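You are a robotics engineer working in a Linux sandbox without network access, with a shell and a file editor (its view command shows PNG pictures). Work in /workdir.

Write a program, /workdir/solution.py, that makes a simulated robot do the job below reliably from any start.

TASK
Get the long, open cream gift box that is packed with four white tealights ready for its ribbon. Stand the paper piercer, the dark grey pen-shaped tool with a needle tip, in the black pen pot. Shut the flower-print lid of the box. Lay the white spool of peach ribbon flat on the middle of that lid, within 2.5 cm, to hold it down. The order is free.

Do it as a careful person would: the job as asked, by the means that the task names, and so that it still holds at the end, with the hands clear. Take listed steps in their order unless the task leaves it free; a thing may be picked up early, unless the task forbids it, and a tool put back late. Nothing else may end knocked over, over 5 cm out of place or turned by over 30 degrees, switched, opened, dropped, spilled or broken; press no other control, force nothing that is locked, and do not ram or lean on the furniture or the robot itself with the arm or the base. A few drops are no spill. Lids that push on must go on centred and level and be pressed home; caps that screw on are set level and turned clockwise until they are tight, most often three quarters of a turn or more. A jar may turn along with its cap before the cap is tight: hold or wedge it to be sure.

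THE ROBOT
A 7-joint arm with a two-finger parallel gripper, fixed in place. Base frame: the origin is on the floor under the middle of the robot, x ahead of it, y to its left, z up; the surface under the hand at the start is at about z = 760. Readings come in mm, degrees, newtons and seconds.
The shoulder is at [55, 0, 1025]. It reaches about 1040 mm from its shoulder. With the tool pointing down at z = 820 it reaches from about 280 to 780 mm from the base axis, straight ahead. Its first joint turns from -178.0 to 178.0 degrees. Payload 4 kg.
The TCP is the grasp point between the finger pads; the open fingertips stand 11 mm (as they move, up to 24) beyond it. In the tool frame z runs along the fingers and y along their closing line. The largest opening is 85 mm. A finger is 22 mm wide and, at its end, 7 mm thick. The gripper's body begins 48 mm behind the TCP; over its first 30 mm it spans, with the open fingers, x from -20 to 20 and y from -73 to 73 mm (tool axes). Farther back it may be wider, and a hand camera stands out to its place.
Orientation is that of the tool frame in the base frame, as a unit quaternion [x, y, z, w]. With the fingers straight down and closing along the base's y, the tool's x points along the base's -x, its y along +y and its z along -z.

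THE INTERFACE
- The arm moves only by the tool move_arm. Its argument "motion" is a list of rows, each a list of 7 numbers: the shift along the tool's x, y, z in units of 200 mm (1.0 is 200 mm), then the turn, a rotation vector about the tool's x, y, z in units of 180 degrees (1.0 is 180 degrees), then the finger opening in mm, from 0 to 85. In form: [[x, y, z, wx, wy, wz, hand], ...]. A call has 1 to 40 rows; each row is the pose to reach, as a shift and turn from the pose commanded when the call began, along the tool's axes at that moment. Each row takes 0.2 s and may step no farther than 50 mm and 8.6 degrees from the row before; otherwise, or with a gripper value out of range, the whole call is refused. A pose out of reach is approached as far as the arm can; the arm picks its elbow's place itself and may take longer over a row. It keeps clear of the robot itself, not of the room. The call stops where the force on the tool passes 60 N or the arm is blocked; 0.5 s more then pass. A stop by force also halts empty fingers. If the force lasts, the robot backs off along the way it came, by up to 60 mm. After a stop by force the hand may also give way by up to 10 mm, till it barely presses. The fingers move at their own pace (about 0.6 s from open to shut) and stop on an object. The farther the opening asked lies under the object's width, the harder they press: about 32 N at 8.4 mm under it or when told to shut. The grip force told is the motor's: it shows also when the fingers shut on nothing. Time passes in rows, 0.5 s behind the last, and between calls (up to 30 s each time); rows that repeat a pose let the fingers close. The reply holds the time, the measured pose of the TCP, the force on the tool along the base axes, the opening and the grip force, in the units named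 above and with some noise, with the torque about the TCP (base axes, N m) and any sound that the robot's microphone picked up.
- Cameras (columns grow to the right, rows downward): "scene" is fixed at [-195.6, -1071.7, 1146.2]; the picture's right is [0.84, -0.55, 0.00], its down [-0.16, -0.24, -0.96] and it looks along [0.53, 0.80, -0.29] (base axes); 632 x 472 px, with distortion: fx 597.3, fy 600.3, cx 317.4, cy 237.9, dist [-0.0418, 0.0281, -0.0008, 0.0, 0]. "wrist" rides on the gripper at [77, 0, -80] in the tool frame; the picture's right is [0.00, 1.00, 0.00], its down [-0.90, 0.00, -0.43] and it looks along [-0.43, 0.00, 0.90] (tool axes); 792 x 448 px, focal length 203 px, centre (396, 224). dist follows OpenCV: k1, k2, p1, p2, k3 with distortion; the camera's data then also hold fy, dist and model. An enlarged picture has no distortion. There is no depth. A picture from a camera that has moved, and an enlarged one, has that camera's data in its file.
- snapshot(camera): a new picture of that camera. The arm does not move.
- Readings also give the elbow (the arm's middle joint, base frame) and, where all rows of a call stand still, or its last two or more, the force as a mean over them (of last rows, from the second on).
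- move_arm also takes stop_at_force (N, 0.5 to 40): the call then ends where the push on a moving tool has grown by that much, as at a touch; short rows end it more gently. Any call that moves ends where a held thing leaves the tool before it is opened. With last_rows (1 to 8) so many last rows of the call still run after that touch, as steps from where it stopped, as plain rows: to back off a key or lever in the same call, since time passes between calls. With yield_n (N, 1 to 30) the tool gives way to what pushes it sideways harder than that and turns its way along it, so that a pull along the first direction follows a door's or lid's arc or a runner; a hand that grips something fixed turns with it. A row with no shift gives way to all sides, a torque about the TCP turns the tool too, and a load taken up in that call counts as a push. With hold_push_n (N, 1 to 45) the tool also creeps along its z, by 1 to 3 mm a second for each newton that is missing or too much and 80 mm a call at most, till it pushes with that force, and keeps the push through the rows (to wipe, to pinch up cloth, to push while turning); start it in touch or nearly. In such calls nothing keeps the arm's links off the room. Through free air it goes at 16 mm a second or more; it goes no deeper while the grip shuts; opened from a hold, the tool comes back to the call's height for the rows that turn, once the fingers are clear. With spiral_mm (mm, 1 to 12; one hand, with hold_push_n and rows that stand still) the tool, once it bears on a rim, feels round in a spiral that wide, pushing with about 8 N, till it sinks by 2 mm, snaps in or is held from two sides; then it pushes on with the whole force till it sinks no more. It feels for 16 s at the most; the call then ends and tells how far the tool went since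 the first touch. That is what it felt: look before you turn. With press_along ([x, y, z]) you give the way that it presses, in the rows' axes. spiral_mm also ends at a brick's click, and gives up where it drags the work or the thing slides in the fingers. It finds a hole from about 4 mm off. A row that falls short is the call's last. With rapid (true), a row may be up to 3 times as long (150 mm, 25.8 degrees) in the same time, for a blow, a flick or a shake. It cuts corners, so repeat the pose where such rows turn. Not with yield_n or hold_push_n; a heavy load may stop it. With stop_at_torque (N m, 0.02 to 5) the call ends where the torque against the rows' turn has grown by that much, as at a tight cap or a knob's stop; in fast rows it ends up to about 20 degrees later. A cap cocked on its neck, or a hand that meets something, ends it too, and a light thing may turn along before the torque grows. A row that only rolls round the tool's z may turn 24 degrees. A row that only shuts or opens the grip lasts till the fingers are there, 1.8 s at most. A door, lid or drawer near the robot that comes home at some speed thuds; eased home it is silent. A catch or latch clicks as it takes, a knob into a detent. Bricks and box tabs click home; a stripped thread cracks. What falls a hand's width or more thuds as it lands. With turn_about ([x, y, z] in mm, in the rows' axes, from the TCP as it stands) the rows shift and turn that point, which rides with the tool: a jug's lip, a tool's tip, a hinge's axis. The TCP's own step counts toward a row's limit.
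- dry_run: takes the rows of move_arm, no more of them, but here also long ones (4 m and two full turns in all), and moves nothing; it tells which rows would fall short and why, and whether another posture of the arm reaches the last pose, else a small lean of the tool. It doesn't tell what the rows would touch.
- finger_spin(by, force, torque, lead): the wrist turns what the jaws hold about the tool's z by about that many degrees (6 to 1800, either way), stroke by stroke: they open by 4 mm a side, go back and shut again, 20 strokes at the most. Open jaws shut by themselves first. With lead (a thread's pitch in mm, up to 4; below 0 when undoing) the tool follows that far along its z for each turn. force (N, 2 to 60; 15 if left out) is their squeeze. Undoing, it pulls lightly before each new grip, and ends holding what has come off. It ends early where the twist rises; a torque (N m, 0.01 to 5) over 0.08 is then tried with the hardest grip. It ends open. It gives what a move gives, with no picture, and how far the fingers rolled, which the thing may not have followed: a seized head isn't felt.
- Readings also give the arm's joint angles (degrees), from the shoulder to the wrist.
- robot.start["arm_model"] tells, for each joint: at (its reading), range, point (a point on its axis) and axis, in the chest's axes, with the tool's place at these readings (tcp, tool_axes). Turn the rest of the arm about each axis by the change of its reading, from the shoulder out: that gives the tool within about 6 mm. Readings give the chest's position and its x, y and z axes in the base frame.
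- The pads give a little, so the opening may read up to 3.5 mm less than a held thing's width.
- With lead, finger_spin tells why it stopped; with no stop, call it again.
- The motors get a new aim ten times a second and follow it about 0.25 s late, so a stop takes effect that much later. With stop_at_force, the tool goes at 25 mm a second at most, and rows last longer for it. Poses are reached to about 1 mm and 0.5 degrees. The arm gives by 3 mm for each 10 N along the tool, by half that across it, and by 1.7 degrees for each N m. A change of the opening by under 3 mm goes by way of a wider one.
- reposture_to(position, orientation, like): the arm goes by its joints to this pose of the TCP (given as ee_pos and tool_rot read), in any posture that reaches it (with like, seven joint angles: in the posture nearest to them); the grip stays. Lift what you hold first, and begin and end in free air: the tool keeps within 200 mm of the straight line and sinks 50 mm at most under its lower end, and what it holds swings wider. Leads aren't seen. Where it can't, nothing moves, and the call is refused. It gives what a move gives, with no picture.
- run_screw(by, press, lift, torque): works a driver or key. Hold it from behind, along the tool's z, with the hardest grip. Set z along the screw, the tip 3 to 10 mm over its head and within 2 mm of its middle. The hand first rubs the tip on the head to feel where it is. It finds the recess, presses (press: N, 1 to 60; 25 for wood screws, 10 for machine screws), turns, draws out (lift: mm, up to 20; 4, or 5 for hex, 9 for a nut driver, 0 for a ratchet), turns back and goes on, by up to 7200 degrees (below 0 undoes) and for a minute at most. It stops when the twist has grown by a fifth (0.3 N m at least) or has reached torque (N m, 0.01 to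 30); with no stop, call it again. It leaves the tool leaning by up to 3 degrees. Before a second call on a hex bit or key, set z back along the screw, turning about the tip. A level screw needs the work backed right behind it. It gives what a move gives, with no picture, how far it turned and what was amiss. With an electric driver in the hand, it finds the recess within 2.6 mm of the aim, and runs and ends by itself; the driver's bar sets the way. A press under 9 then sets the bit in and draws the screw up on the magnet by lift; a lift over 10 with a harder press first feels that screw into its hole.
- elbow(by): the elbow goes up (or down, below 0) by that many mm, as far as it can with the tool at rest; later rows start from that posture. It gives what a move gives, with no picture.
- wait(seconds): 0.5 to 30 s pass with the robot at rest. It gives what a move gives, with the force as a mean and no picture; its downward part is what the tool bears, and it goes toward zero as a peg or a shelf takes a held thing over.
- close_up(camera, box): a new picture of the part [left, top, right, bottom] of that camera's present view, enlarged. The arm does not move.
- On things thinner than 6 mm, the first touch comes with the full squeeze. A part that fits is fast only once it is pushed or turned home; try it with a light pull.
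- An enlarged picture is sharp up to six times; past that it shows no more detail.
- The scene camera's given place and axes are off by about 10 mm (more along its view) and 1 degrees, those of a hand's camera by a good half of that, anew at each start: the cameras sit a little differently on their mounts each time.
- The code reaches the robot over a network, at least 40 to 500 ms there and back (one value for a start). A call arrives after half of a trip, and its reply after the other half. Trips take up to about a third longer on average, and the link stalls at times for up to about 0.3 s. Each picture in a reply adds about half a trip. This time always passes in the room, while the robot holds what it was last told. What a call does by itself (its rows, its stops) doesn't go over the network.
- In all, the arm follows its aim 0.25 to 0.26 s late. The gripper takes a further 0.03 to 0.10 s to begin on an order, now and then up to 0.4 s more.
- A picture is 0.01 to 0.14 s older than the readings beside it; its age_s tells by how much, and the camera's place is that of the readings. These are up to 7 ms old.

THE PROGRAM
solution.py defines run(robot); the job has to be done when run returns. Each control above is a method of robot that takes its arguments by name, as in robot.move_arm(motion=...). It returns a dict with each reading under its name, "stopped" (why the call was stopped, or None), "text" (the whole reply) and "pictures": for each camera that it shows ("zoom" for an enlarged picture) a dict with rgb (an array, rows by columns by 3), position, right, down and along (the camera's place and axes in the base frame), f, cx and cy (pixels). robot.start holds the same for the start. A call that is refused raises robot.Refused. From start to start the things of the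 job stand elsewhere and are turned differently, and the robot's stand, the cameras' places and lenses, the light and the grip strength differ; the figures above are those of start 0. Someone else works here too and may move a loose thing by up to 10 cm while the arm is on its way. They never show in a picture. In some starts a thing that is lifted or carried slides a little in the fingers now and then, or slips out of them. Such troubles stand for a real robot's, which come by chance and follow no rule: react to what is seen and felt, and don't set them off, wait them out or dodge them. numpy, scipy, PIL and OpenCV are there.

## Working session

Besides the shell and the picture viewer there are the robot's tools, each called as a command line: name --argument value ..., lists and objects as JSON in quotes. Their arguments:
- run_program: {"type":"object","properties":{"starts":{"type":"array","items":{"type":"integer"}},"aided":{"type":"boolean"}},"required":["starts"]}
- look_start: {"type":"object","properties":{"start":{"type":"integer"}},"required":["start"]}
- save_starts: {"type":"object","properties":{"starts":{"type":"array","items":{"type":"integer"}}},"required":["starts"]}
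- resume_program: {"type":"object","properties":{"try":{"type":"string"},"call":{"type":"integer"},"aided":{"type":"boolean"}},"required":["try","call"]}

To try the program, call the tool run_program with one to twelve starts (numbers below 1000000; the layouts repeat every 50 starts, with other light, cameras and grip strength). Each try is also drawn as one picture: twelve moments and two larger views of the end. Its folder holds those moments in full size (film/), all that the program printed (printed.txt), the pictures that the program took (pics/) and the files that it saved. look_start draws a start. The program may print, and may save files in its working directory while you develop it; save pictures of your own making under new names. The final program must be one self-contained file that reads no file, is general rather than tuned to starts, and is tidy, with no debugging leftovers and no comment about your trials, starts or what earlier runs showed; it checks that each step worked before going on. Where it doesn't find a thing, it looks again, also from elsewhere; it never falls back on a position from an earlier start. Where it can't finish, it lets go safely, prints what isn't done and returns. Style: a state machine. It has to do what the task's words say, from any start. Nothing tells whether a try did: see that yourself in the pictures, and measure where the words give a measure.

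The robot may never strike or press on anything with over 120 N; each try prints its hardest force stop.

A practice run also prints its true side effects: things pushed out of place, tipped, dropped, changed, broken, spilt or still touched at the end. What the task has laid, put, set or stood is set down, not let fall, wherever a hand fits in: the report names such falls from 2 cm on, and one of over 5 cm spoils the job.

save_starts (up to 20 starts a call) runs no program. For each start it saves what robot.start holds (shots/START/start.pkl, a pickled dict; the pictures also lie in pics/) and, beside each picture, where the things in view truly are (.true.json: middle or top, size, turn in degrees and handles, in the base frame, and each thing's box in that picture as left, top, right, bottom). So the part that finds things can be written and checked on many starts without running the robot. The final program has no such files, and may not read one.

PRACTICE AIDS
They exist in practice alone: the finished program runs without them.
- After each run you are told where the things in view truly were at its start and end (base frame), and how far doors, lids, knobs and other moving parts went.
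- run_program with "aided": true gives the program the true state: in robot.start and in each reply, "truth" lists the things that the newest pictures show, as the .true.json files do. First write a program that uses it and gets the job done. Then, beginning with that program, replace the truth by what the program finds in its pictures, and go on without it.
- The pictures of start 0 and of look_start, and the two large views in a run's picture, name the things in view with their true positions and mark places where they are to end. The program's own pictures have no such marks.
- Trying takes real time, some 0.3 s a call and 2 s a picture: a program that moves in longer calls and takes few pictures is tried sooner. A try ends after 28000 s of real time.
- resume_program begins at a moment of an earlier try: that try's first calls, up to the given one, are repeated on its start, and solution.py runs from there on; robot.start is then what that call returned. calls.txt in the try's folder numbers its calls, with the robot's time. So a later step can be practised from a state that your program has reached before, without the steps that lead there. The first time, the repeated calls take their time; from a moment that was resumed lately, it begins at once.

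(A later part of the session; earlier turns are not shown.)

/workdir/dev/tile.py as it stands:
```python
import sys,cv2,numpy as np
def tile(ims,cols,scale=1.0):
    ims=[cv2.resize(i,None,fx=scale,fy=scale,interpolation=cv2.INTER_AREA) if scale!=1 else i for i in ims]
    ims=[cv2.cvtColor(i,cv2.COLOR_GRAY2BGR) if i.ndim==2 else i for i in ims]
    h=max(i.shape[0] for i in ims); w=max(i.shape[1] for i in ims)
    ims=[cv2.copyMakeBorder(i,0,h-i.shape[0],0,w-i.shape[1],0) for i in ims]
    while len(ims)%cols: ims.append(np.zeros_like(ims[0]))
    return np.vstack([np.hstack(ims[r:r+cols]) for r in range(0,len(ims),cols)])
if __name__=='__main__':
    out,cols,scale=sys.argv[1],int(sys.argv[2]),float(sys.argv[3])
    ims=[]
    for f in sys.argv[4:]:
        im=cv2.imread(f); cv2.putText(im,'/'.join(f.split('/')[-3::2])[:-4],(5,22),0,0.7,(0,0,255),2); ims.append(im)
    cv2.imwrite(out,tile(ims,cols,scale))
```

```bash
cd /workdir && cat src/7_job.py
```

```text
# --------------------------------------------------------------------------
# The state machine
# --------------------------------------------------------------------------

SURVEY = "surveying the table"
LID = "shutting the lid"
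PIERCER_IN_POT = "standing the piercer in the pot"
SPOOL_ON_LID = "laying the spool on the lid"
PATIENCE = {SURVEY: 4, LID: 6, PIERCER_IN_POT: 16, SPOOL_ON_LID: 10}


def needle_end(piercer, views):
    """How clearly the needle shows, and the heading of the end at which it does."""
    return max((needle_evidence(views, piercer, heading), heading)
               for heading in (piercer.heading, piercer.heading + 180))


def is_piercer(sighting, views):
    return sighting.likeness > 0.85 or (sighting.likeness > PIERCER.enough and needle_end(sighting, views)[0] > 0.045)


def is_spool(sighting, views):
    return sighting.likeness > 0.6 or ribbon_share(views, sighting) > 0.12


class Job:
    """Each state is a method that returns the next one. A setback leads to `recover`."""

    def __init__(self, robot):
        self.robot = robot
        self.arm = Arm(robot)
        self.eye = Eye(robot, self.arm)
        self.scout = Scout(self.arm, self.eye)
        self.step, self.done, self.setbacks = SURVEY, set(), Counter()
        self.box = self.piercer = self.spool = None
        self.hinge_side = None
        self.whole_table = self.nearby = None
        self.insertion = self.spool_grip = None
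        self.just_shifted = self.left_over_pot = False
        self.in_hand = None         # the look of what is held, and the pose at which it was taken
        self.failed_pinches, self.failed_insertions, self.failed_spool_grips = [], [], []

    def run(self):
        state = self.choose_step
        while state and self.setbacks.total() <= sum(PATIENCE.values()):
            try:
                state = state()
            except (Setback, self.robot.Refused) as trouble:
                print(f"While {self.step}: {trouble}.")
                self.setbacks[self.step] += 1
                state = self.recover
        undone = [step for step in (LID, PIERCER_IN_POT, SPOOL_ON_LID) if step not in self.done]
        print(f"Not done: {'; '.join(undone)}." if undone else "The box is ready for its ribbon.")

    # ---- between the steps

    def choose_step(self):
        """The first step that is still to do, has what it needs, and has not been given up."""
        for step, needs, state in ((SURVEY, set(), self.survey),
                                   (LID, {SURVEY}, self.shut_lid),
                                   (PIERCER_IN_POT, {SURVEY}, self.measure_pot),
                                   (SPOOL_ON_LID, {LID}, self.find_spool)):
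            if step not in self.done and needs <= self.done and self.setbacks[step] < PATIENCE[step]:
                self.step = step
                return state
        return self.withdraw

    def step_done(self):
        self.done.add(self.step)
        return self.choose_step

    def recover(self):
        """Put back whatever is still held, or note where it was lost, and clear the hand."""
        arm = self.arm
        if self.in_hand:
            look, (position, axes) = self.in_hand
            if arm.holding and apart(arm.position, position) + angle_between(arm.axes, axes) > 5:
                arm.follow(arm.route(arm.pose, (position + UP * CLUTTER_HEIGHT, axes), step=25))
            if arm.holding:
                arm.touch(position - UP * 5, axes, force=5, step=4)
            self.scout.places[look.name] = at_height(arm.position, TABLE + 3)
        self.release(OPEN if arm.opening > ROUND_PIERCER else ROUND_PIERCER, UP * 50)
        self.just_shifted = False
        arm.unwind()
        return self.choose_step

    def withdraw(self):
        self.arm.unwind()

    def release(self, opening, retreat):
        self.arm.fingers(opening)
        self.in_hand, self.arm.load = None, np.zeros((0, 4))
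        self.arm.move(self.arm.position + retreat, step=7)
        self.arm.opening = OPEN

    def confirm_place(self, sighting, half, least_likeness, along, across):
        """A last look, from right where the hand is, that the thing is still within those bounds."""
        view = self.eye.picture(ring(sighting.foot + UP * sighting.look.height, half))
        seen = refine(sighting, [view])
        if seen.likeness < least_likeness or np.any(abs(sighting.offsets(seen.foot)[:2]) > [along, across]):
            raise Setback(f"the {sighting.look.name} is no longer where it was")

    # ---- getting to know the table

    def survey(self):
        """Picture the table, learn the camera's seat over the box, and find the pad and the pot."""
        arm, eye, scout = self.arm, self.eye, self.scout
        scout.survey()
        box, overview = max(((search(OPEN_BOX, [view], *scout.area, 3.0)[0], view) for view in scout.overviews),
                            key=lambda pair: pair[0].likeness)
        out = arm.outward(box.foot)
        views = [eye.look(box.foot, UP * 330 + level(out + side) * 80 - level(out) * 40, 200, turned)
                 for turned, side in ((70, -100), (0, 180), (-70, 100))]
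        if not eye.calibrate([overview, *views], box.foot):
            raise Setback("the pictures do not agree")
        scout.find_pad(box.foot)
        self.find_pot()
        return self.step_done

    def find_pot(self, half=90.0):
        self.arm.pot = None
        pot, views = self.scout.locate(POT_RIM, half=half)
        self.arm.pot = at_height(pot.foot, TABLE)
        return views

    # ---- the lid

    def lid_is_shut(self):
        """Find the box and the side of its hinge, and tell whether the lid lies flat on it."""
        box, views = self.scout.locate(OPEN_BOX, SHUT_BOX)
        sides = (box.heading + 90, box.heading - 90)
        if box.look is OPEN_BOX:
            self.eye.calibrate(views, box.foot)
            box = refine(box, views)
            self.hinge_side = max(sides, key=lambda side: lid_evidence(views, box, side))
        else:
            known = self.arm.outward(box.foot) if self.hinge_side is None else self.hinge_side
            self.hinge_side = min(sides, key=lambda side: abs(wrap(side - known)))
        self.box = self.scout.settled(box, BOX_HEIGHT)
        return box.look is SHUT_BOX and box.foot[2] < self.box.foot[2] + 4

    def shut_lid(self):
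        if self.lid_is_shut():
            return self.step_done
        arm = self.arm
        hover, behind, *arc = plan_lid_push(arm, self.box, self.hinge_side)
        arm.opening = 0
        arm.travel(*hover)
        if arm.touch(*behind, step=5):
            raise Setback("something is in the way behind the lid")
        arm.follow(arc, stop_at_force=5)
        arm.touch(arm.position - UP * 8, step=1.5)
        self.release(0, UP * 50)
        return self.check_lid

    def check_lid(self):
        if not self.lid_is_shut():
            raise Setback("the lid is not shut")
        return self.step_done

    # ---- the piercer

    def measure_pot(self):
        """See the pens from several sides, and choose a way between them."""
        if self.insertion is None:
            arm = self.arm
            views = self.find_pot()[:1]
            out, middle = arm.outward(arm.pot), arm.pot + UP * 115
            views += [self.eye.look(middle, UP * 200 + level(out + side) * 150, 90) for side in range(110, 251, 35)]
            arm.pot = at_height(refine(Sighting(POT_RIM, arm.pot, 0.0), views).foot, TABLE)
            plans = plan_insertions(arm, PotRoom(arm.pot, find_pens(views, arm.pot)), (BackGrip(60), BackGrip(50)))
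            self.insertion = cheapest(
                [(rank + 1000 * sum(angle_between(plan.axes, axes) < 25 for axes in self.failed_insertions), plan)
                 for rank, plan in enumerate(plans)], "reach into the pot")
        return self.find_piercer

    def find_piercer(self):
        """Find it, and decide whether it can be taken by its back end as it lies."""
        arm, scout = self.arm, self.scout
        try:
            piercer, views = scout.locate(PIERCER, half=110, confirm=is_piercer)
        except Setback:
            if self.left_over_pot:
                print("The piercer left the fingers over the pot and lies nowhere on the table.")
                return self.step_done
            raise
        self.left_over_pot = False
        evidence, heading = needle_end(piercer, views)
        piercer = self.piercer = scout.settled(replace(piercer, heading=heading), 4)
        self.nearby = TableMap(views, piercer.foot, 130, 2.0, 0.16)
        self.nearby.mark(bare=beside_piercer(piercer, self.nearby.points) < 16)
        table = self.whole_table = TableMap(scout.overviews, *scout.area, 4.0, 0.09)
        table.mark(bare=beside_piercer(piercer, table.points) < 22, taken=beyond_pad(scout.pad, table.points) < 0)
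        if evidence > 0.02 and back_grip_cost(arm, table, self.insertion, piercer, 10) < np.inf:
            return self.take_piercer
        if self.just_shifted:
            raise Setback("the piercer does not lie ready")
        return self.shift_piercer

    def pinch_piercer(self, position, axes):
        arm = self.arm
        arm.opening = ROUND_PIERCER
        arm.travel(position + UP * 45, axes, TABLE + 130)
        self.confirm_place(self.piercer, 80, 0.6, along=9, across=4.5)
        if not arm.touch(position + UP * 10, step=5):
            arm.touch(position - UP * 7)
        if arm.position[2] > position[2] + 6:
            self.failed_pinches.append(position)
            raise Setback("something is in the way of the fingers")
        if not 7 < arm.fingers(0) < 13:
            self.failed_pinches.append(position)
            raise Setback("the fingers missed the piercer")
        self.in_hand = PIERCER, arm.pose

    def shift_piercer(self):
        """Take it from above, and lay it where the hand can come at its back end."""
        arm = self.arm
        top_grip = plan_top_grip(arm, self.nearby, self.piercer, self.failed_pinches)
        staged = plan_staging(arm, self.whole_table, self.insertion, self.piercer, top_grip)
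        self.pinch_piercer(*top_grip)
        ends = self.piercer.foot + np.outer([-45, 0, 60], level(self.piercer.heading))
        arm.load = np.column_stack([(ends - arm.position) @ arm.axes, [18] * 3])
        position, axes = moved_along(top_grip, self.piercer, staged)
        arm.carry(arm.route(arm.pose, (position + UP * 20, axes), arm.position[2] + CLUTTER_HEIGHT - 4, 25))
        arm.touch(position - UP * 7)
        self.scout.places[PIERCER.name] = at_height(staged.foot, TABLE)
        self.release(ROUND_PIERCER, UP * 50)
        self.just_shifted = True
        return self.find_piercer

    def piercer_mark(self):
        """How far from the fingers the piercer's dark section seems to end; any slip changes that."""
        position, axes = self.arm.pose
        axis = self.insertion.grip.point(np.arange(85.0, -20.0, -1.0)) @ axes.T + position
        return slip_mark(self.eye.picture(axis), axis, axes[:, 1])

    def take_piercer(self):
        """Take it by its back end and bring it upright over the pot."""
        arm, grip = self.arm, self.insertion.grip
        self.pinch_piercer(*grip.pose(self.piercer))
        arm.load = np.array([(*grip.point(0), 8), (*grip.point(60), 10)])
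        mark = self.piercer_mark()
        raising = grip.raising(arm.position, self.piercer.heading)
        for poses in (raising, arm.route(raising[-1], self.insertion.hover, step=25)):
            arm.carry(poses)
            if abs(self.piercer_mark() - mark) > 6:
                raise Setback("the piercer has slid in the fingers")
        self.left_over_pot = True
        return self.stand_piercer

    def stand_piercer(self):
        """Lower it between the pens as far as the hand fits in, and let go."""
        arm, pot = self.arm, Sighting(POT_RIM, self.arm.pot, 0.0)
        plan, self.insertion = self.insertion, None
        try:
            self.confirm_place(pot, 70, 0.33, along=5, across=5)
            if arm.touch(plan.position + UP * 15, plan.axes, step=4) or arm.touch(plan.position, plan.axes, step=1.5):
                arm.move(arm.position + UP * 3)
            if not arm.holding:
                raise Setback("what was held slipped out")
            if plan.needle[2] + arm.position[2] - plan.position[2] > TABLE + POT_FLOOR + 40:
                self.failed_insertions.append(plan.axes)
                raise Setback("the pens are in the way")
            self.confirm_place(pot, 65, 0.2, along=12, across=12)
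        except Setback:
            arm.move(at_height(arm.position, plan.hover[0][2]), step=10)
            arm.pot = None
            raise
        self.release(LET_GO, UP * 90)
        return self.check_pot

    def check_pot(self):
        """The pot must stand upright, and no piercer may lie beside it."""
        views = self.find_pot(half=130)
        stray = refine(search(PIERCER, views, self.arm.pot, 110, 2.0)[0], views)
        if is_piercer(stray, views):
            self.scout.places[PIERCER.name] = stray.foot
            raise Setback("the piercer lies outside the pot")
        return self.step_done

    # ---- the spool

    def find_spool(self):
        scout = self.scout
        if self.arm.pot is None:
            self.find_pot()
        self.arm.unwind()
        scout.find_pad(scout.pad.foot)
        spool, views = scout.locate(SPOOL, half=135, confirm=is_spool)
        self.spool = scout.settled(spool, 5)
        self.nearby = TableMap(views, spool.foot, 140, 2.0, 0.16)
        self.nearby.mark(bare=apart(self.nearby.points, spool.foot) < SPOOL_RADIUS + 9)
        return self.take_spool

    def grasp_spool(self, grip):
        """Close the fingers on it; tell where its foot is, seen from the hand's true place."""
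        arm, spool = self.arm, self.spool
        entry, axes = grip.entry(spool.foot)
        position = grip.pose(spool.foot)[0]
        arm.travel(entry + UP * 45, axes, TABLE + 110)
        self.confirm_place(spool, 70, 0.65 * spool.likeness, along=4.5, across=4.5)
        self.spool_grip = grip
        self.failed_spool_grips.append(grip)
        if arm.touch(entry, step=5) and arm.position[2] > entry[2] + 2:
            raise Setback("something is in the way of the fingers")
        arm.touch(at_height(position, entry[2]), force=8, step=4)
        arm.touch(position - UP * 2, step=1.5)
        arm.move(at_height(position, arm.position[2] + 1))
        if not 79 < arm.fingers(ON_SPOOL) < 84.5:
            raise Setback("the fingers missed the spool")
        self.in_hand = SPOOL, arm.pose
        arm.load = np.array([(*(spool.foot + UP * 6 - arm.position) @ arm.axes, SPOOL_RADIUS)])
        return spool.foot + arm.position - position

    def take_spool(self):
        """Take it, free it if it lies against the pad, and feel that it comes up alone."""
        arm, pad, failed = self.arm, self.scout.pad, self.failed_spool_grips
        away = away_from_pad(pad, self.spool, 2 + 2 * len(failed))
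        if away is None:
            self.grasp_spool(plan_spool_grip(arm, self.nearby, pad, self.spool, failed))
        else:
            grip, winding = plan_winding(arm, self.nearby, pad, self.spool, away, failed)
            freed = arm.follow(winding.poses(grip, self.grasp_spool(grip), 3), stop_at_force=20)
            self.in_hand = SPOOL, arm.pose
            if not freed:
                raise Setback("the spool does not come off the pad's edge")
        arm.carry(arm.leg(arm.pose, (arm.position + UP * 22, arm.axes), 5))
        if arm.weight() > 2.4:
            arm.move(*self.in_hand[1], step=5)
            raise Setback("the pad comes up with the spool")
        arm.carry(arm.leg(arm.pose, (arm.position + UP * (CLUTTER_HEIGHT - 18), arm.axes), 10))
        failed.pop()
        return self.bring_spool

    def bring_spool(self):
        """Carry it beside the box, and see once more where that stands."""
        arm, box = self.arm, self.box
        arm.carry(arm.route(arm.pose, plan_lid_view(arm, self.spool_grip, box), step=25))
        rim = ring(np.zeros(3), SPOOL_RADIUS + 4)
        held = arm.load[0, :3] + np.vstack([rim + UP * 9, rim - UP * 9]) @ attitude(0, self.spool_grip.tilt)
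        view = self.eye.picture(ring(box.foot + UP * BOX_HEIGHT, 135), [held])
        seen = max((refine(replace(box, foot=foot), [view]) for foot in grid(box.foot, 32, 16).reshape(-1, 3)),
                   key=lambda sighting: sighting.likeness - apart(sighting.foot, box.foot) / 700)
        if seen.likeness < SHUT_BOX.enough:
            self.done.discard(LID)
            raise Setback("the shut box is no longer where it was")
        self.box = seen
        return self.lay_spool

    def lay_spool(self):
        """Lower it onto the middle of the lid by touch."""
        arm, box = self.arm, self.box
        grip, lid = plan_laying(arm, self.spool_grip, box), box.foot + UP * BOX_HEIGHT
        position, axes = grip.pose(lid)
        arm.carry(arm.route(arm.pose, (position + UP * 18, axes), arm.position[2], 20))
        if not arm.touch(position - UP * 9) or arm.position[2] > position[2] + 14:
            arm.move(position + UP * 30)
            raise Setback("the spool does not meet the lid")
        self.scout.places.update({SPOOL.name: lid, SHUT_BOX.name: box.foot})
        self.release(OPEN, (UP - level(grip.heading)) * 25)
        return self.check_spool

    def check_spool(self):
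        """The spool must lie on the middle of the lid, and the lid flat on the box."""
        spool, views = self.scout.locate(SPOOL, half=125, confirm=is_spool)
        box = refine(search(BOX_ENDS, views, self.box.foot, 45, 2.0)[0], views)
        if box.likeness < BOX_ENDS.enough:
            raise Setback("the shut lid does not show under the spool")
        along, across, height = box.offsets(spool.foot)
        if abs(along) > 15 or abs(across) > 10 or abs(height - BOX_HEIGHT) > 9:
            raise Setback("the spool is not on the middle of the lid")
        return self.step_done


def run(robot):
    Job(robot).run()
```

```bash
cd /workdir && cat src/3_eye.py src/4_find.py
```

```text
# --------------------------------------------------------------------------
# The hand camera
# --------------------------------------------------------------------------

def camera_axes(picture):
    axes = np.column_stack([picture["right"], picture["down"], picture["along"]])
    return Rotation.from_matrix(axes).as_matrix()


class View:
    """A picture in which the table is white, with its camera's place and the hand masked out."""

    def __init__(self, eye, picture, opening, held=()):
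        self.eye = eye
        self.given_place, self.given_axes = np.array(picture["position"], float), camera_axes(picture)
        self.focal, self.centre = picture["f"], np.array([picture["cx"], picture["cy"]]) - 0.5
        rgb = picture["rgb"].astype(np.float32)
        self.clear = np.ones(rgb.shape[:2], np.uint8)
        place, axes = eye.mount
        for part in [*hand_parts(round(opening)), *held]:
            seen = (part - place) @ axes
            seen = seen[seen[:, 2] > 12]
            if len(seen) > 2:
                outline = cv2.convexHull((seen[:, :2] / seen[:, 2:] * self.focal + self.centre).astype(np.int32))
                cv2.fillConvexPoly(self.clear, outline, 0)
                cv2.polylines(self.clear, [outline], True, 0, int(self.focal * eye.doubt) + 1)
        pixels = rgb[self.clear > 0] if self.clear.any() else rgb.reshape(-1, 3)
        light = pixels.mean(axis=1)
        low, high = np.percentile(light, [60, 92])
        self.colour = rgb / np.maximum(np.median(pixels[(light >= low) & (light <= high)], axis=0), 1)
        self.grey = self.colour.mean(axis=2)

    @property
    def place(self):
        return self.given_place + self.given_axes @ self.eye.shift

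    @property
    def axes(self):
        return self.given_axes @ self.eye.twist

    def project(self, points):
        seen = (points - self.place) @ self.axes
        return seen[..., :2] / np.maximum(seen[..., 2:], 1e-3) * self.focal + self.centre

    def sample(self, image, points):
        """That image's values at the points, and which of the points are in sight."""
        pixels = np.clip(self.project(points), -9, 9999).astype(np.float32)
        shape = pixels.shape[:-1]
        pixels = pixels.reshape(-1, shape[-1], 2)
        values = cv2.remap(image, pixels, None, cv2.INTER_LINEAR, borderMode=cv2.BORDER_REPLICATE)
        seen = cv2.remap(self.clear, pixels, None, cv2.INTER_NEAREST)
        return values.reshape(shape + image.shape[2:]), seen.reshape(shape) > 0

    def blurred(self, image, point, size):
        """That image without details finer than `size` at the distance of the point."""
        depth = max((point - self.place) @ self.axes[:, 2], 50)
        return cv2.GaussianBlur(image, (0, 0), max(0.4 * size * self.focal / depth, 0.3))


class Eye:
    """Aims the hand camera, takes enlarged pictures and learns how the camera sits on its mount."""

    def __init__(self, robot, arm):
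        self.robot, self.arm = robot, arm
        picture = robot.start["pictures"]["wrist"]
        self.focal = picture["f"]
        self.centre = np.array([picture["cx"], picture["cy"]])
        self.size = np.array(picture["rgb"].shape[1::-1])
        position, axes = arm.measured
        self.given_mount = (axes.T @ (picture["position"] - position), axes.T @ camera_axes(picture))
        self.shift, self.twist = np.zeros(3), np.eye(3)
        self.doubt = 0.12
        self.matches = []

    @property
    def mount(self):
        """The camera's place and axes in the tool's axes."""
        place, axes = self.given_mount
        return place + axes @ self.shift, axes @ self.twist

    def enlarged(self, box, held=()):
        reply = self.robot.close_up(camera="wrist", box=[int(round(edge)) for edge in box])
        return View(self, reply["pictures"]["zoom"], min(self.arm.width, OPEN), held)

    def picture(self, points, held=()):
        """An enlarged picture, from where the hand is, of the part that holds those points."""
        place, axes = self.mount
        seen = ((points - self.arm.position) @ self.arm.axes - place) @ axes
        pixels = seen[:, :2] / np.maximum(seen[:, 2:], 1.0) * self.focal + self.centre
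        low, high = np.clip(pixels.min(axis=0), 0, self.size), np.clip(pixels.max(axis=0), 0, self.size)
        size = self.size * max(np.max((high - low) / self.size), 1 / 6)
        corner = np.clip((low + high - size) / 2, 0, self.size - size)
        return self.enlarged([*corner, *(corner + size)], held)

    def aim(self, target, place, turned=None):
        """The easiest (cost, position, axes) that has the camera at `place`, the target in plain sight."""
        mount_place, mount_axes = self.mount
        out, best = self.arm.outward(place), (np.inf, None, None)
        for offset, tilt in product(range(-120, 121, 20) if turned is None else [turned], range(-10, 51, 6)):
            axes = attitude(out + offset, tilt)
            position = place - axes @ mount_place
            across, down, ahead = (target - place) @ axes @ mount_axes
            if ahead <= 0 or abs(across) > 0.9 * ahead or not -0.55 * ahead < down < 0.0:
                continue
            cost = self.arm.strain(position, axes) + (6 * (down / ahead + 0.28)) ** 2 + (across / ahead) ** 2
            if cost < best[0] and self.arm.pot_gap(position, axes) > 25:
                best = (cost, position, axes)
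        return best

    def look(self, target, offset, half, turned=None):
        """A picture of `half` round the target from that offset, or from nearby where the arm needs it."""
        inward = -level(self.arm.outward(target))
        for rise, retreat in sorted(product((0, 40, 80, 120), (0, 30, 60, 100, 150, 200, -40, -80)),
                                    key=lambda change: change[0] + abs(change[1])):
            _, position, axes = self.aim(target, target + offset + UP * rise + inward * retreat, turned)
            if position is not None:
                self.arm.travel(position, axes)
                return self.picture(ring(target, half))
        raise Setback("no place from which to look")

    def look_around(self, target, half, height=210.0):
        """Three pictures from above, far enough apart to tell heights."""
        out = self.arm.outward(target)
        too_far = max(apart(target, self.arm.shoulder) - 720, 0)
        middle = UP * height - level(out) * (15 + too_far)
        return [self.look(target, middle + level(out + side) * 45, half) for side in (180, 60, -60)]

    def overview(self, heading, radius=470.0):
        """A picture from high up of the whole depth of the table in that direction."""
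        axes = attitude(heading, 22)
        place = at_height(self.arm.shoulder + level(heading) * radius, TABLE + 500)
        self.arm.travel(place - axes @ self.mount[0], axes, TABLE + 240)
        return self.enlarged(np.tile(self.size, 2) * [0.18, 0.0, 0.82, 0.64])

    def landmarks(self, view, centre):
        """Distinct spots round that centre: their places on the table, descriptors and sight rays."""
        points = grid(at_height(centre, TABLE + 5), 210, 0.6)
        grey, seen = view.sample(view.blurred(view.grey, centre, 0.6), points)
        keys, descriptors = cv2.SIFT_create(1500, contrastThreshold=0.02).detectAndCompute(
            np.clip(grey * 200, 0, 255).astype(np.uint8), cv2.erode(seen.astype(np.uint8), np.ones((9, 9))))
        places = points[0, 0] + 0.6 * np.array([(key.pt[0] - 0.25, key.pt[1] - 0.25, 0) for key in keys]).reshape(-1, 3)
        return places, descriptors, (places - view.place) @ view.axes

    def calibrate(self, views, centre):
        """Adjust the camera's seat until the rays toward the same spots meet; tell whether they do."""
        marked = [(view, *self.landmarks(view, centre)) for view in views]
        for pair in combinations([entry for entry in marked if len(entry[1]) > 10], 2):
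            (_, places_a, descriptors_a, _), (_, places_b, descriptors_b, _) = pair
            found = [(best.queryIdx, best.trainIdx)
                     for best, second in cv2.BFMatcher().knnMatch(descriptors_a, descriptors_b, k=2)
                     if best.distance < 0.7 * second.distance
                     and apart(places_a[best.queryIdx], places_b[best.trainIdx]) < 45]
            for indices in found[::len(found) // 120 + 1]:
                self.matches.append([np.column_stack([view.given_axes, view.given_place, rays[index]])
                                     for (view, _, _, rays), index in zip(pair, indices)])
        if len(self.matches) < 60:
            return False
        matches = np.array(self.matches)
        axes, places, rays = matches[..., :3], matches[..., 3], matches[..., 4]

        def misses(seat):
            starts = places + axes @ seat[:3]
            ways = np.einsum("...ij,...j->...i", axes, rays @ turn(seat[3:], 1).T)
            across = np.cross(ways[:, 0], ways[:, 1])
            return np.sum((starts[:, 1] - starts[:, 0]) * across, axis=1) / norm(across)

        seat, prior = np.zeros(6), np.diag([0.02] * 3 + [2.0] * 3)
        for tolerance in np.geomspace(4, 0.3, 12):
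            miss = misses(seat)
            slopes = np.column_stack([(misses(seat + step) - miss) / 1e-3 for step in np.eye(6) * 1e-3])
            weighted = slopes.T / (1 + (miss / tolerance) ** 2)
            seat -= np.linalg.solve(weighted @ slopes + prior, weighted @ miss + prior @ seat)
        self.shift, self.twist = seat[:3], turn(seat[3:], 1)
        self.doubt = 0.04
        return np.median(abs(misses(seat))) < 0.8


# --------------------------------------------------------------------------
# Finding things by their looks
# --------------------------------------------------------------------------

@dataclass(frozen=True)
class Look:
    """How a thing looks from above: a pattern of brightness on a level plane."""
    name: str
    paint: object       # brightness at (along, across); NaN where it does not matter
    half: tuple         # half the pattern's length and width
    height: float       # of the plane over the thing's foot
    mix: tuple          # the weights of red, green and blue in the brightness
    enough: float       # the least likeness, seen from near, that tells the thing
    afar: object = None     # another look that serves better from far off

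    @property
    def round(self):
        return self.half[0] == self.half[1]

    def image(self, view, point, cell):
        return view.blurred(np.clip(view.colour @ np.float32(self.mix), -0.5, 1.5), point, cell)


@dataclass
class Sighting:
    """A thing's place: the middle of its foot, and the heading of its length."""
    look: Look
    foot: np.ndarray
    heading: float
    likeness: float = 0.0

    def offsets(self, points):
        """Those points along, across and over the thing."""
        return (points - self.foot) @ turn(UP, self.heading)


def paint_open_box(along, across):
    nearest = (np.clip(np.floor(along / TEALIGHT_PITCH), -2, 1) + 0.5) * TEALIGHT_PITCH
    outside = np.maximum(abs(along) - BOX_LENGTH / 2, abs(across) - BOX_WIDTH / 2)
    return np.select([np.hypot(along - nearest, across) < TEALIGHT_RADIUS, outside < -1, outside < 7],
                     [0.78, 0.25, 0.72], np.nan)


def paint_shut_box(along, across):
    outside = np.maximum(abs(along) - BOX_LENGTH / 2, abs(across) - BOX_WIDTH / 2)
    return np.select([outside < 0, outside < 8], [1.0, 0.62], np.nan)


def paint_box_ends(along, across):
    return np.where(abs(along) > SPOOL_RADIUS + 12, paint_shut_box(along, across), np.nan)


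def paint_spool(along, across):
    radius = np.hypot(along, across)
    return np.select([radius < SPOOL_HOLE, radius < 18, radius < 35, radius < SPOOL_RADIUS, radius < 47],
                     [0.35, 0.96, np.nan, 0.96, 0.68], np.nan)


def paint_piercer(along, across):
    """Its barrel alone, which looks much the same from both ends."""
    radius = np.interp(abs(along), [0, 40, 51, BARREL_LENGTH / 2], [PIERCER_RADIUS] * 2 + [4, 2])
    outside = np.hypot(np.maximum(abs(along) - BARREL_LENGTH / 2, 0), np.maximum(abs(across) - radius, 0))
    barrel = np.interp(abs(along), [33, 39], [0.38, 0.68])
    halo = np.interp(abs(along), [30, BARREL_LENGTH / 2], [0.56, 0.68])
    return np.select([outside == 0, outside < 14], [barrel, 0.92 - (0.92 - halo) * np.exp(-outside / 6)], np.nan)


def paint_pot_foot(along, across):
    radius = np.hypot(along, across)
    return np.select([radius < POT_RADIUS + 1, radius < 55], [0.22, 0.75], np.nan)


def paint_pot_rim(along, across):
    radius = np.hypot(along, across)
    return np.select([radius < 37, radius < POT_RADIUS + 1, radius < 46], [np.nan, 0.3, 0.8], np.nan)


def paint_pad(along, across):
    outside = np.maximum(abs(along) - PAD_LENGTH / 2, abs(across) - PAD_WIDTH / 2)
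    return np.select([outside < -16, outside < 0, outside < 16], [np.nan, 0.9, -0.1], np.nan)


GREY, CREAM, RED, LAVENDER = (1 / 3, 1 / 3, 1 / 3), (1, 1, -1), (1, 0, 0), (0, -18, 18)
OPEN_BOX = Look("gift box", paint_open_box, (90, 28), TEALIGHT_TOP, GREY, 0.6)
SHUT_BOX = Look("gift box", paint_shut_box, (90, 29), BOX_HEIGHT, CREAM, 0.5)
BOX_ENDS = Look("gift box", paint_box_ends, (90, 29), BOX_HEIGHT, CREAM, 0.5)
SPOOL = Look("ribbon spool", paint_spool, (48, 48), SPOOL_HEIGHT, RED, 0.35)
PIERCER = Look("paper piercer", paint_piercer, (70, 20), PIERCER_RADIUS, GREY, 0.7)
POT_FOOT = Look("pen pot", paint_pot_foot, (56, 56), 4.0, GREY, 0.6)
POT_RIM = Look("pen pot", paint_pot_rim, (47, 47), POT_HEIGHT - 2, GREY, 0.27, POT_FOOT)
PAD = Look("paper pad", paint_pad, (233, 156), PAD_HEIGHT, LAVENDER, 0.3)


@lru_cache(maxsize=None)
def pattern(look, cell, heading=0.0):
    """The look's brightness on a square grid, and which cells matter."""
    points = grid(np.zeros(3), cell * np.ceil(np.hypot(*look.half) / cell), cell) @ turn(UP, heading)
    nudges = product(np.linspace(-0.7, 0.7, 4) * cell, repeat=2)
    shades = np.mean([look.paint(points[..., 0] + a, points[..., 1] + b) for a, b in nudges], axis=0)
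    return points, np.nan_to_num(shades).astype(np.float32), np.isfinite(shades)


def concordance(shades, mean, square, product_mean):
    """1 where a picture, given by its moments, has the pattern's shape, contrast and brightness."""
    spread = shades.var() + square - mean ** 2 + 0.1 * (mean - shades.mean()) ** 2
    return 2 * (product_mean - mean * shades.mean()) / spread


def search(look, views, centre, half, cell, count=1):
    """Rough sightings within `half` of the centre, the likeliest first."""
    points = grid(centre + UP * look.height, half + look.half[0], cell)
    maps = [view.sample(look.image(view, centre, cell), points) for view in views]
    best, headings = np.zeros(points.shape[:2], np.float32), np.zeros(points.shape[:2])
    for heading in [0.0] if look.round else np.arange(0.0, 180.0, 5.0):
        _, shades, matters = pattern(look, cell, heading)
        weights = matters.astype(np.float32) / matters.sum()
        total, witnesses = np.zeros_like(best), np.full_like(best, 0.05)
        for image, seen in maps:
            in_sight, *moments = (
                cv2.filter2D(layer, -1, kernel, borderType=cv2.BORDER_CONSTANT)
                for layer, kernel in ((seen.astype(np.float32), weights), (image, weights),
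                                      (image ** 2, weights), (image, weights * shades)))
            total += (in_sight > 0.9) * concordance(shades[matters], *moments)
            witnesses += in_sight > 0.9
        headings[total / witnesses > best] = heading
        best = np.maximum(best, total / witnesses)
    sightings = []
    for _ in range(count):
        peak = np.unravel_index(best.argmax(), best.shape)
        sightings.append(Sighting(look, points[peak] - UP * look.height, headings[peak], best[peak]))
        best[apart(points, points[peak]) < look.half[0]] = 0
    return sightings


def refine(rough, views, cell=1.0):
    """The place near a rough sighting that fits all views best; its likeness is the worst view's.

    One view cannot tell the height, which then stays as it is.
    """
    look = rough.look
    points, shades, matters = pattern(look, cell)
    points, shades = points[matters] + UP * look.height, shades[matters]
    images = [look.image(view, rough.foot, cell) for view in views]
    free = np.eye(4)[[True, True, len(views) > 1, not look.round]]

    def likenesses(change):
        *shift, spin = change @ free
        placed = points @ turn(UP, rough.heading + spin).T + rough.foot + shift
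        for view, image in zip(views, images):
            values, seen = view.sample(image, placed)
            values, wanted = values[seen], shades[seen]
            yield (concordance(wanted, values.mean(), np.mean(values ** 2), np.mean(values * wanted))
                   if seen.mean() > 0.6 else 0.0)

    change = np.zeros(len(free))
    for reach in (3.0, 1.0):
        simplex = change + reach * np.vstack([np.zeros(len(free)), np.eye(len(free))])
        change = optimize.minimize(lambda c: -sum(likenesses(c)), change, method="Nelder-Mead", options=dict(
            initial_simplex=simplex, xatol=0.05, fatol=1e-3, maxfev=200)).x
    *shift, spin = change @ free
    return Sighting(look, rough.foot + shift, rough.heading + spin, min(likenesses(change)))


def needle_evidence(views, barrel, heading):
    """How clearly a thin line runs on from the barrel's end in that direction."""
    along, across = np.meshgrid(BARREL_LENGTH / 2 + np.arange(3, 17, 0.25), np.arange(-7, 7.1, 0.25))
    points = (barrel.foot + UP * PIERCER_RADIUS + along[..., None] * level(heading)
              + across[..., None] * level(heading + 90))
    evidence = []
    for view in views:
        grey, seen = view.sample(view.grey, points)
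        ridge = np.median(abs(grey[5:-5] - (grey[:-10] + grey[10:]) / 2), axis=1)
        on_axis = abs(across[5:-5, 0]) < 2.5
        evidence.append((ridge[on_axis].max() - ridge[~on_axis].max()) * seen.all())
    return np.mean(evidence)


def lid_evidence(views, box, heading):
    """How much of the lid's cream card stands over the box's long edge in that direction."""
    along, rise = np.meshgrid(np.arange(-70, 71, 2.0), np.arange(8, 36, 2.0))
    points = (box.foot + level(heading) * BOX_WIDTH / 2 + along[..., None] * level(heading + 90)
              + UP * BOX_HEIGHT + rise[..., None] * (UP + 0.25 * level(heading)))
    evidence = []
    for view in views:
        colour, seen = view.sample(view.colour, points)
        evidence.append(np.mean((colour[..., 0] - colour[..., 2]) / colour.mean(axis=2).clip(0.2) * seen))
    return np.mean(evidence)


def ribbon_share(views, spool):
    """How much of the spool's top is covered by loose ribbon, which spoils its look."""
    points = grid(spool.foot + UP * SPOOL_HEIGHT, SPOOL_RADIUS, 1.5)
    on_top = apart(points, spool.foot) < SPOOL_RADIUS
    colours = [cv2.cvtColor(view.sample(view.colour, points)[0], cv2.COLOR_RGB2HSV)[on_top] for view in views]
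    hue, saturation, value = np.vstack(colours).T
    return np.mean((abs(hue - 25) < 10) & (saturation > 0.2) & (value > 0.5))


def slip_mark(view, axis, across):
    """Along the held piercer's axis from the fingers outward, the index at which its dark section ends."""
    grey, _ = view.sample(view.grey, axis[:, None] + np.multiply.outer(np.arange(-2, 2.1, 0.5), across))
    profile = ndimage.median_filter(np.median(grey, axis=1), 5)
    return int(np.argmax(profile > 1.3 * np.median(profile[:20]) + 0.04))


class TableMap:
    """Which parts of the table are bare: plain, pale and hardly tinted in at least one of the views."""

    def __init__(self, views, centre, half, cell, tint):
        self.cell = cell
        self.points = grid(at_height(centre, TABLE + 3), half, cell)
        self.bare = np.zeros(self.points.shape[:2], bool)
        for view in views:
            colour, seen = view.sample(view.blurred(view.colour, centre, 6.0), self.points)
            grey = colour.mean(axis=2)
            slope = np.hypot(*np.gradient(grey, cell)) / grey.clip(0.1)
            plain = (slope < 0.014) & (grey > 0.6) & (np.ptp(colour, axis=2) < tint * grey)
            self.bare |= ndimage.binary_erosion(seen & plain)
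        self.distances = None

    def mark(self, bare=False, taken=False):
        """Correct the map by what is known, and measure its distances."""
        speck = cv2.getStructuringElement(cv2.MORPH_ELLIPSE, (2 * int(7 / self.cell) + 1,) * 2)
        free = ndimage.binary_opening((self.bare | bare) & np.logical_not(taken), speck)
        self.distances = (ndimage.distance_transform_edt(free) - ndimage.distance_transform_edt(~free)) * self.cell

    def room(self, points):
        """How far the points are from the nearest thing or edge; below zero within a thing or its shadow."""
        cells = np.rint((points - self.points[0, 0])[..., :2] / self.cell).astype(int).clip(0, len(self.bare) - 1)
        return self.distances[cells[..., 1], cells[..., 0]]

    def crowding(self, points, margin=0.0):
        """How deep those points reach into things; the lower a point, the more it counts."""
        lowness = np.clip((TABLE + CLUTTER_HEIGHT - points[:, 2]) / (CLUTTER_HEIGHT - 15), 0, 1)
        return np.max(np.maximum(margin - self.room(points), 0) * lowness)


def beyond_pad(pad, points):
    """How far the points lie outside the pad's edge; below zero on the pad."""
    beyond = abs(pad.offsets(points)[..., :2]) - [PAD_LENGTH / 2, PAD_WIDTH / 2]
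    return norm(beyond.clip(0)) + beyond.max(axis=-1).clip(None, 0)


def beside_piercer(piercer, points):
    """How far the points lie from the piercer's axis."""
    along, across = np.moveaxis(abs(piercer.offsets(points)[..., :2]), -1, 0)
    return np.hypot((along - PIERCER_LENGTH / 2).clip(0), across)


class Scout:
    """Surveys the table and finds things on it, wherever they have got to."""

    def __init__(self, arm, eye):
        self.arm, self.eye = arm, eye
        self.surveys = 0
        self.overviews = []
        self.area = None
        self.pad = None
        self.places = {}

    def survey(self):
        """Picture the table from high up; later surveys sweep wider and from other places."""
        wider = 17.5 * min(self.surveys, 3)
        self.surveys += 1
        headings = np.arange(-95 - wider, 11 + wider, 35)
        self.arm.unwind()
        if self.arm.outward(self.arm.position) > headings.mean():
            headings = headings[::-1]
        self.overviews = [self.eye.overview(heading) for heading in headings]
        rim = self.arm.shoulder + 950 * np.array([level(heading) for heading in headings])
        low, high = rim.min(axis=0), rim.max(axis=0)
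        self.area = at_height((low + high) / 2, TABLE + 3), np.max(high - low) / 2 + 100

    def likeliest(self, looks, views, centre, half, count=3):
        """Places within reach at which the views suggest the thing."""
        found = [sighting for look in looks for sighting in search(look.afar or look, views, centre, half, 2.5, count)
                 if sighting.likeness > 0.7 * look.enough and apart(sighting.foot, self.arm.shoulder) < 960]
        return [sighting.foot for sighting in sorted(found, key=lambda s: -s.likeness)[:count]]

    def leads(self, looks):
        """Places at which to look: where the thing was, round about there, then all over the table."""
        place = self.places.get(looks[0].name)
        if place is None:
            yield from self.likeliest(looks, self.overviews, *self.area)
        else:
            yield place
            inward = -level(self.arm.outward(place))
            wide = self.eye.look(place, UP * 420 + inward * 80, 320)
            yield from self.likeliest(looks, [wide], at_height(place, TABLE + 3), 240, 2)
        self.survey()
        yield from self.likeliest(looks, self.overviews, *self.area)

    def locate(self, *looks, half=115.0, confirm=lambda sighting, views: True):
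        """A close sighting of a thing that has one of those looks, and the views that show it."""
        for place in self.leads(looks):
            views = self.eye.look_around(place + UP * looks[0].height, half)
            found = max((refine(search(look, views, place, 40, 2.0)[0], views) for look in looks),
                        key=lambda sighting: sighting.likeness - sighting.look.enough)
            if found.likeness >= found.look.enough and confirm(found, views):
                self.places[found.look.name] = found.foot
                return found, views
        raise Setback(f"the {looks[0].name} was not found")

    def find_pad(self, near):
        view = self.eye.overview(self.arm.outward(near))
        self.pad = refine(search(PAD, [view], at_height(near, TABLE), 250, 5.0)[0], [view], 2.0)

    def settled(self, sighting, slack):
        """That sighting, set on the table or the pad unless it is more than `slack` above them."""
        ground = TABLE + PAD_HEIGHT * (beyond_pad(self.pad, sighting.foot) < 0)
        if sighting.foot[2] > ground + slack:
            return sighting
        return replace(sighting, foot=at_height(sighting.foot, ground))
```

```bash
cd /workdir && cat dev/mini.py; cat dev/spy.py; cat dev/tr.sh; cat dev/ed.py; cat dev/data.py; ls dev
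```

```text
import numpy as np, cv2
from scipy.spatial.transform import Rotation
UP=np.array([0,0,1.])
def level(h): return np.array([np.cos(np.radians(h)),np.sin(np.radians(h)),0])
class M:
    def __init__(s,robot,opening=72):
        s.r=robot; s.last=robot.start; s.o=opening; s.p=np.array(s.last['ee_pos'],float); s.R=Rotation.from_quat(s.last['tool_rot']).as_matrix(); s.p0=s.p.copy(); s.T={}; s.cam=robot.snapshot(camera='scene'); s.upd(s.cam); s.cam=s.cam['pictures']['scene']; s.b0=s.box()
    def upd(s,r):
        for t in r.get('truth',[]): s.T[t['name']]=t
    def box(s): return np.array(s.T['flowered gift box lid']['pivot'])
    def path(s,pts,spins=None,**k):
        spins=[0]*len(pts) if spins is None else spins
        Z=lambda a: Rotation.from_euler('z',a,degrees=True).as_matrix()
        rows=[[*(s.R.T@(p-s.p)/200),*(Rotation.from_matrix(s.R.T@Z(a)@s.R).as_rotvec()/np.pi),s.o] for p,a in zip(pts,spins)]
        s.last=s.r.move_arm(motion=np.array(rows).tolist(),**k); s.p=np.array(pts[-1]); s.R=Z(spins[-1])@s.R
        if s.last['stopped'] or np.linalg.norm(s.p-s.last['ee_pos'])>6:
            print('STOP',str(s.last['stopped'])[:50],end=' '); s.p=np.array(s.last['ee_pos'],float); s.R=Rotation.from_quat(s.last['tool_rot']).as_matrix()
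    def go(s,p,step=10,spin=0,**k):
        n=int(max(np.linalg.norm(p-s.p)/step,abs(spin)/6))+1
        s.path([s.p+(p-s.p)*(i+1)/n for i in range(n)],[spin*(i+1)/n for i in range(n)],**k)
    def state(s,label):
        r=s.r.wait(seconds=1); s.upd(s.r.snapshot(camera='scene'))
        print(label,'F%.1f,%.1f,%.1f'%tuple(r['force']),'b%d,%d,%d'%tuple((s.box()-s.b0).round()),end=' | ')
    def zoom(s,p,half=55):
        c=s.cam; d=np.array(p)-c['position']; z=d@c['along']; u=c['cx']+c['f']*(d@c['right'])/z; v=c['cy']+c['f']*(d@c['down'])/z
        s.r.close_up(camera='scene',box=[int(max(u-half,0)),int(max(v-half*.75,0)),int(min(u+half,632)),int(min(v+half*.75,472))])


# ---- development only: logging of calls ----
import pickle, time, traceback
class Spy:
    def __init__(s,robot):
        s._r=robot; s.start=robot.start; s.Refused=robot.Refused; s.log=[]; s.out=open('trace.txt','w'); s.last=robot.start; s.tag=''; s.n=0
    def say(s,*a): print(*a,file=s.out,flush=True)
    def __getattr__(s,name):
        def call(**kw):
            s.n+=1
            try: r=getattr(s._r,name)(**kw)
            except s._r.Refused as e: s.say(s.n,name,'REFUSED',e); raise
            if r.get('pictures'):
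                for c,p in r['pictures'].items():
                    p=dict(p); p['rgb']=cv2.imencode('.png',p['rgb'])[1]
                    s.log.append(dict(n=s.n,tag=s.tag,camera=kw.get('camera'),pic=p,seat=(s.job.eye.shift,s.job.eye.twist),**{k:s.last[k] for k in('ee_pos','tool_rot','width','t')}))
                s.say(s.n,'pic')
            elif 'ee_pos' in r:
                s.last=r
                s.say(s.n,name[:4],len(kw.get('motion',[])),'t',r['t'],r['ee_pos'],'F',r['force'],'w',r['width'],np.round(r['joint angles']).astype(int).tolist(),str(r['stopped'] or '')[:60])
            return r
        return call
    def save(s):
        pickle.dump(dict(start=dict(s.start),log=s.log),open('log.pkl','wb')); s.out.close()
def brief(x):
    if isinstance(x,Sighting): return f'<{x.look.name}/{x.look.paint.__name__[6:]} {x.foot.round(1).tolist()} h{x.heading:.1f} L{x.likeness:.2f}>'
    if isinstance(x,Insertion): return f'<tilt {x.grip.tilt} needle {x.needle.round().tolist()} lean {np.degrees(np.arccos(-(x.axes@x.grip.along)[2])):.0f} head {bearing(-x.axes[:,1])+90:.0f} room {x.room:.1f}>'
    if isinstance(x,np.ndarray): return str(x.round(1).tolist()) if x.size<5 else '..'
    if isinstance(x,(list,tuple)): return '['+' '.join(brief(i) for i in x[:3])+']'
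    if isinstance(x,(float,np.floating)): return f'{x:.3f}'
    return str(x).replace('array','').replace('np.float64','')[:130]
def run(robot):
    spy=Spy(robot); G=globals()
    def traced(f,name):
        def g(*a,**k):
            t=time.process_time(); r=f(*a,**k)
            if spy.tag=='bring_spool' and name=='refine': return r
            spy.say('     ',name,brief(r),f'{time.process_time()-t:.1f}s'); return r
        return g
    for n in 'refine search needle_end slip_mark lid_evidence plan_insertions plan_top_grip plan_staging plan_spool_grip plan_winding plan_laying away_from_pad'.split(): G[n]=traced(G[n],n)
    Eye.calibrate=traced(Eye.calibrate,'calibrate'); Arm.weight=traced(Arm.weight,'weight')
    def staged(f,name):
        def g(self):
            spy.tag=name; spy.say('--',name,brief(self.box) if name=='lay_spool' else '')
            try: return f(self)
            except Setback as e: spy.say('!! SETBACK',e); raise
        return g
    for n in 'recover survey shut_lid check_lid measure_pot find_piercer shift_piercer take_piercer stand_piercer check_pot find_spool take_spool bring_spool lay_spool check_spool'.split(): setattr(Job,n,staged(getattr(Job,n),n))
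    try: spy.job=Job(spy); spy.job.run()
    finally: spy.save()
#!/bin/sh
# short view of a trace: states, setbacks, stops, results
cut -c1-${W:-150} /workdir/runs/$1/trace.txt | grep -v ' pic$' | grep -E "${2:-^--|^!!|REFUSED|refine|plan_|weight|slip_mark|needle_end|calibrate|away}"
def sub(path, old, new, count=1):
    path='/workdir/src/'+[f for f in __import__('os').listdir('/workdir/src') if f.startswith(str(path))][0]
    s=open(path).read(); assert old in s, (path, old); open(path,'w').write(s.replace(old,new,count))
import pickle,sys,cv2,numpy as np
sys.path.insert(0,'/workdir/dev')
from tile import tile
def load(run):
    d=pickle.load(open(f'/workdir/runs/{run}/log.pkl','rb'))
    for e in d['log']:
        e['pic']['rgb']=cv2.imdecode(e['pic']['rgb'],1)
    return d
def show(name,ims,cols,scale=1.0):
    ims=[np.clip(i*200,0,255).astype(np.uint8) if i.dtype!=np.uint8 else i for i in ims]
    ims=[i[...,::-1].copy() if i.ndim==3 else i for i in ims]
    cv2.imwrite(f'/workdir/view/{name}.png',tile(ims,cols,scale))
if __name__=='__main__':
    d=load(sys.argv[1]); tags=sys.argv[4:]
    ims=[]
    for e in d['log']:
        if not tags or e['tag'] in tags or str(e['n']) in tags:
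            im=e['pic']['rgb'].copy(); cv2.putText(im,f"{e['n']} {e['tag']}",(5,25),0,0.9,(255,0,0),2); ims.append(im)
    show('a',ims,int(sys.argv[2]),float(sys.argv[3]))
aided1.py
base.py
build.sh
data.py
ed.py
exp1.py
exp2.py
exp3.py
exp4.py
exp5.py
exp6.py
exp7.py
mini.py
mkexp.py
mont.py
off.py
spy.py
tile.py
tr.sh
v0.py
v1.py
v2.py
v3.py
v4.py
v5.py
```

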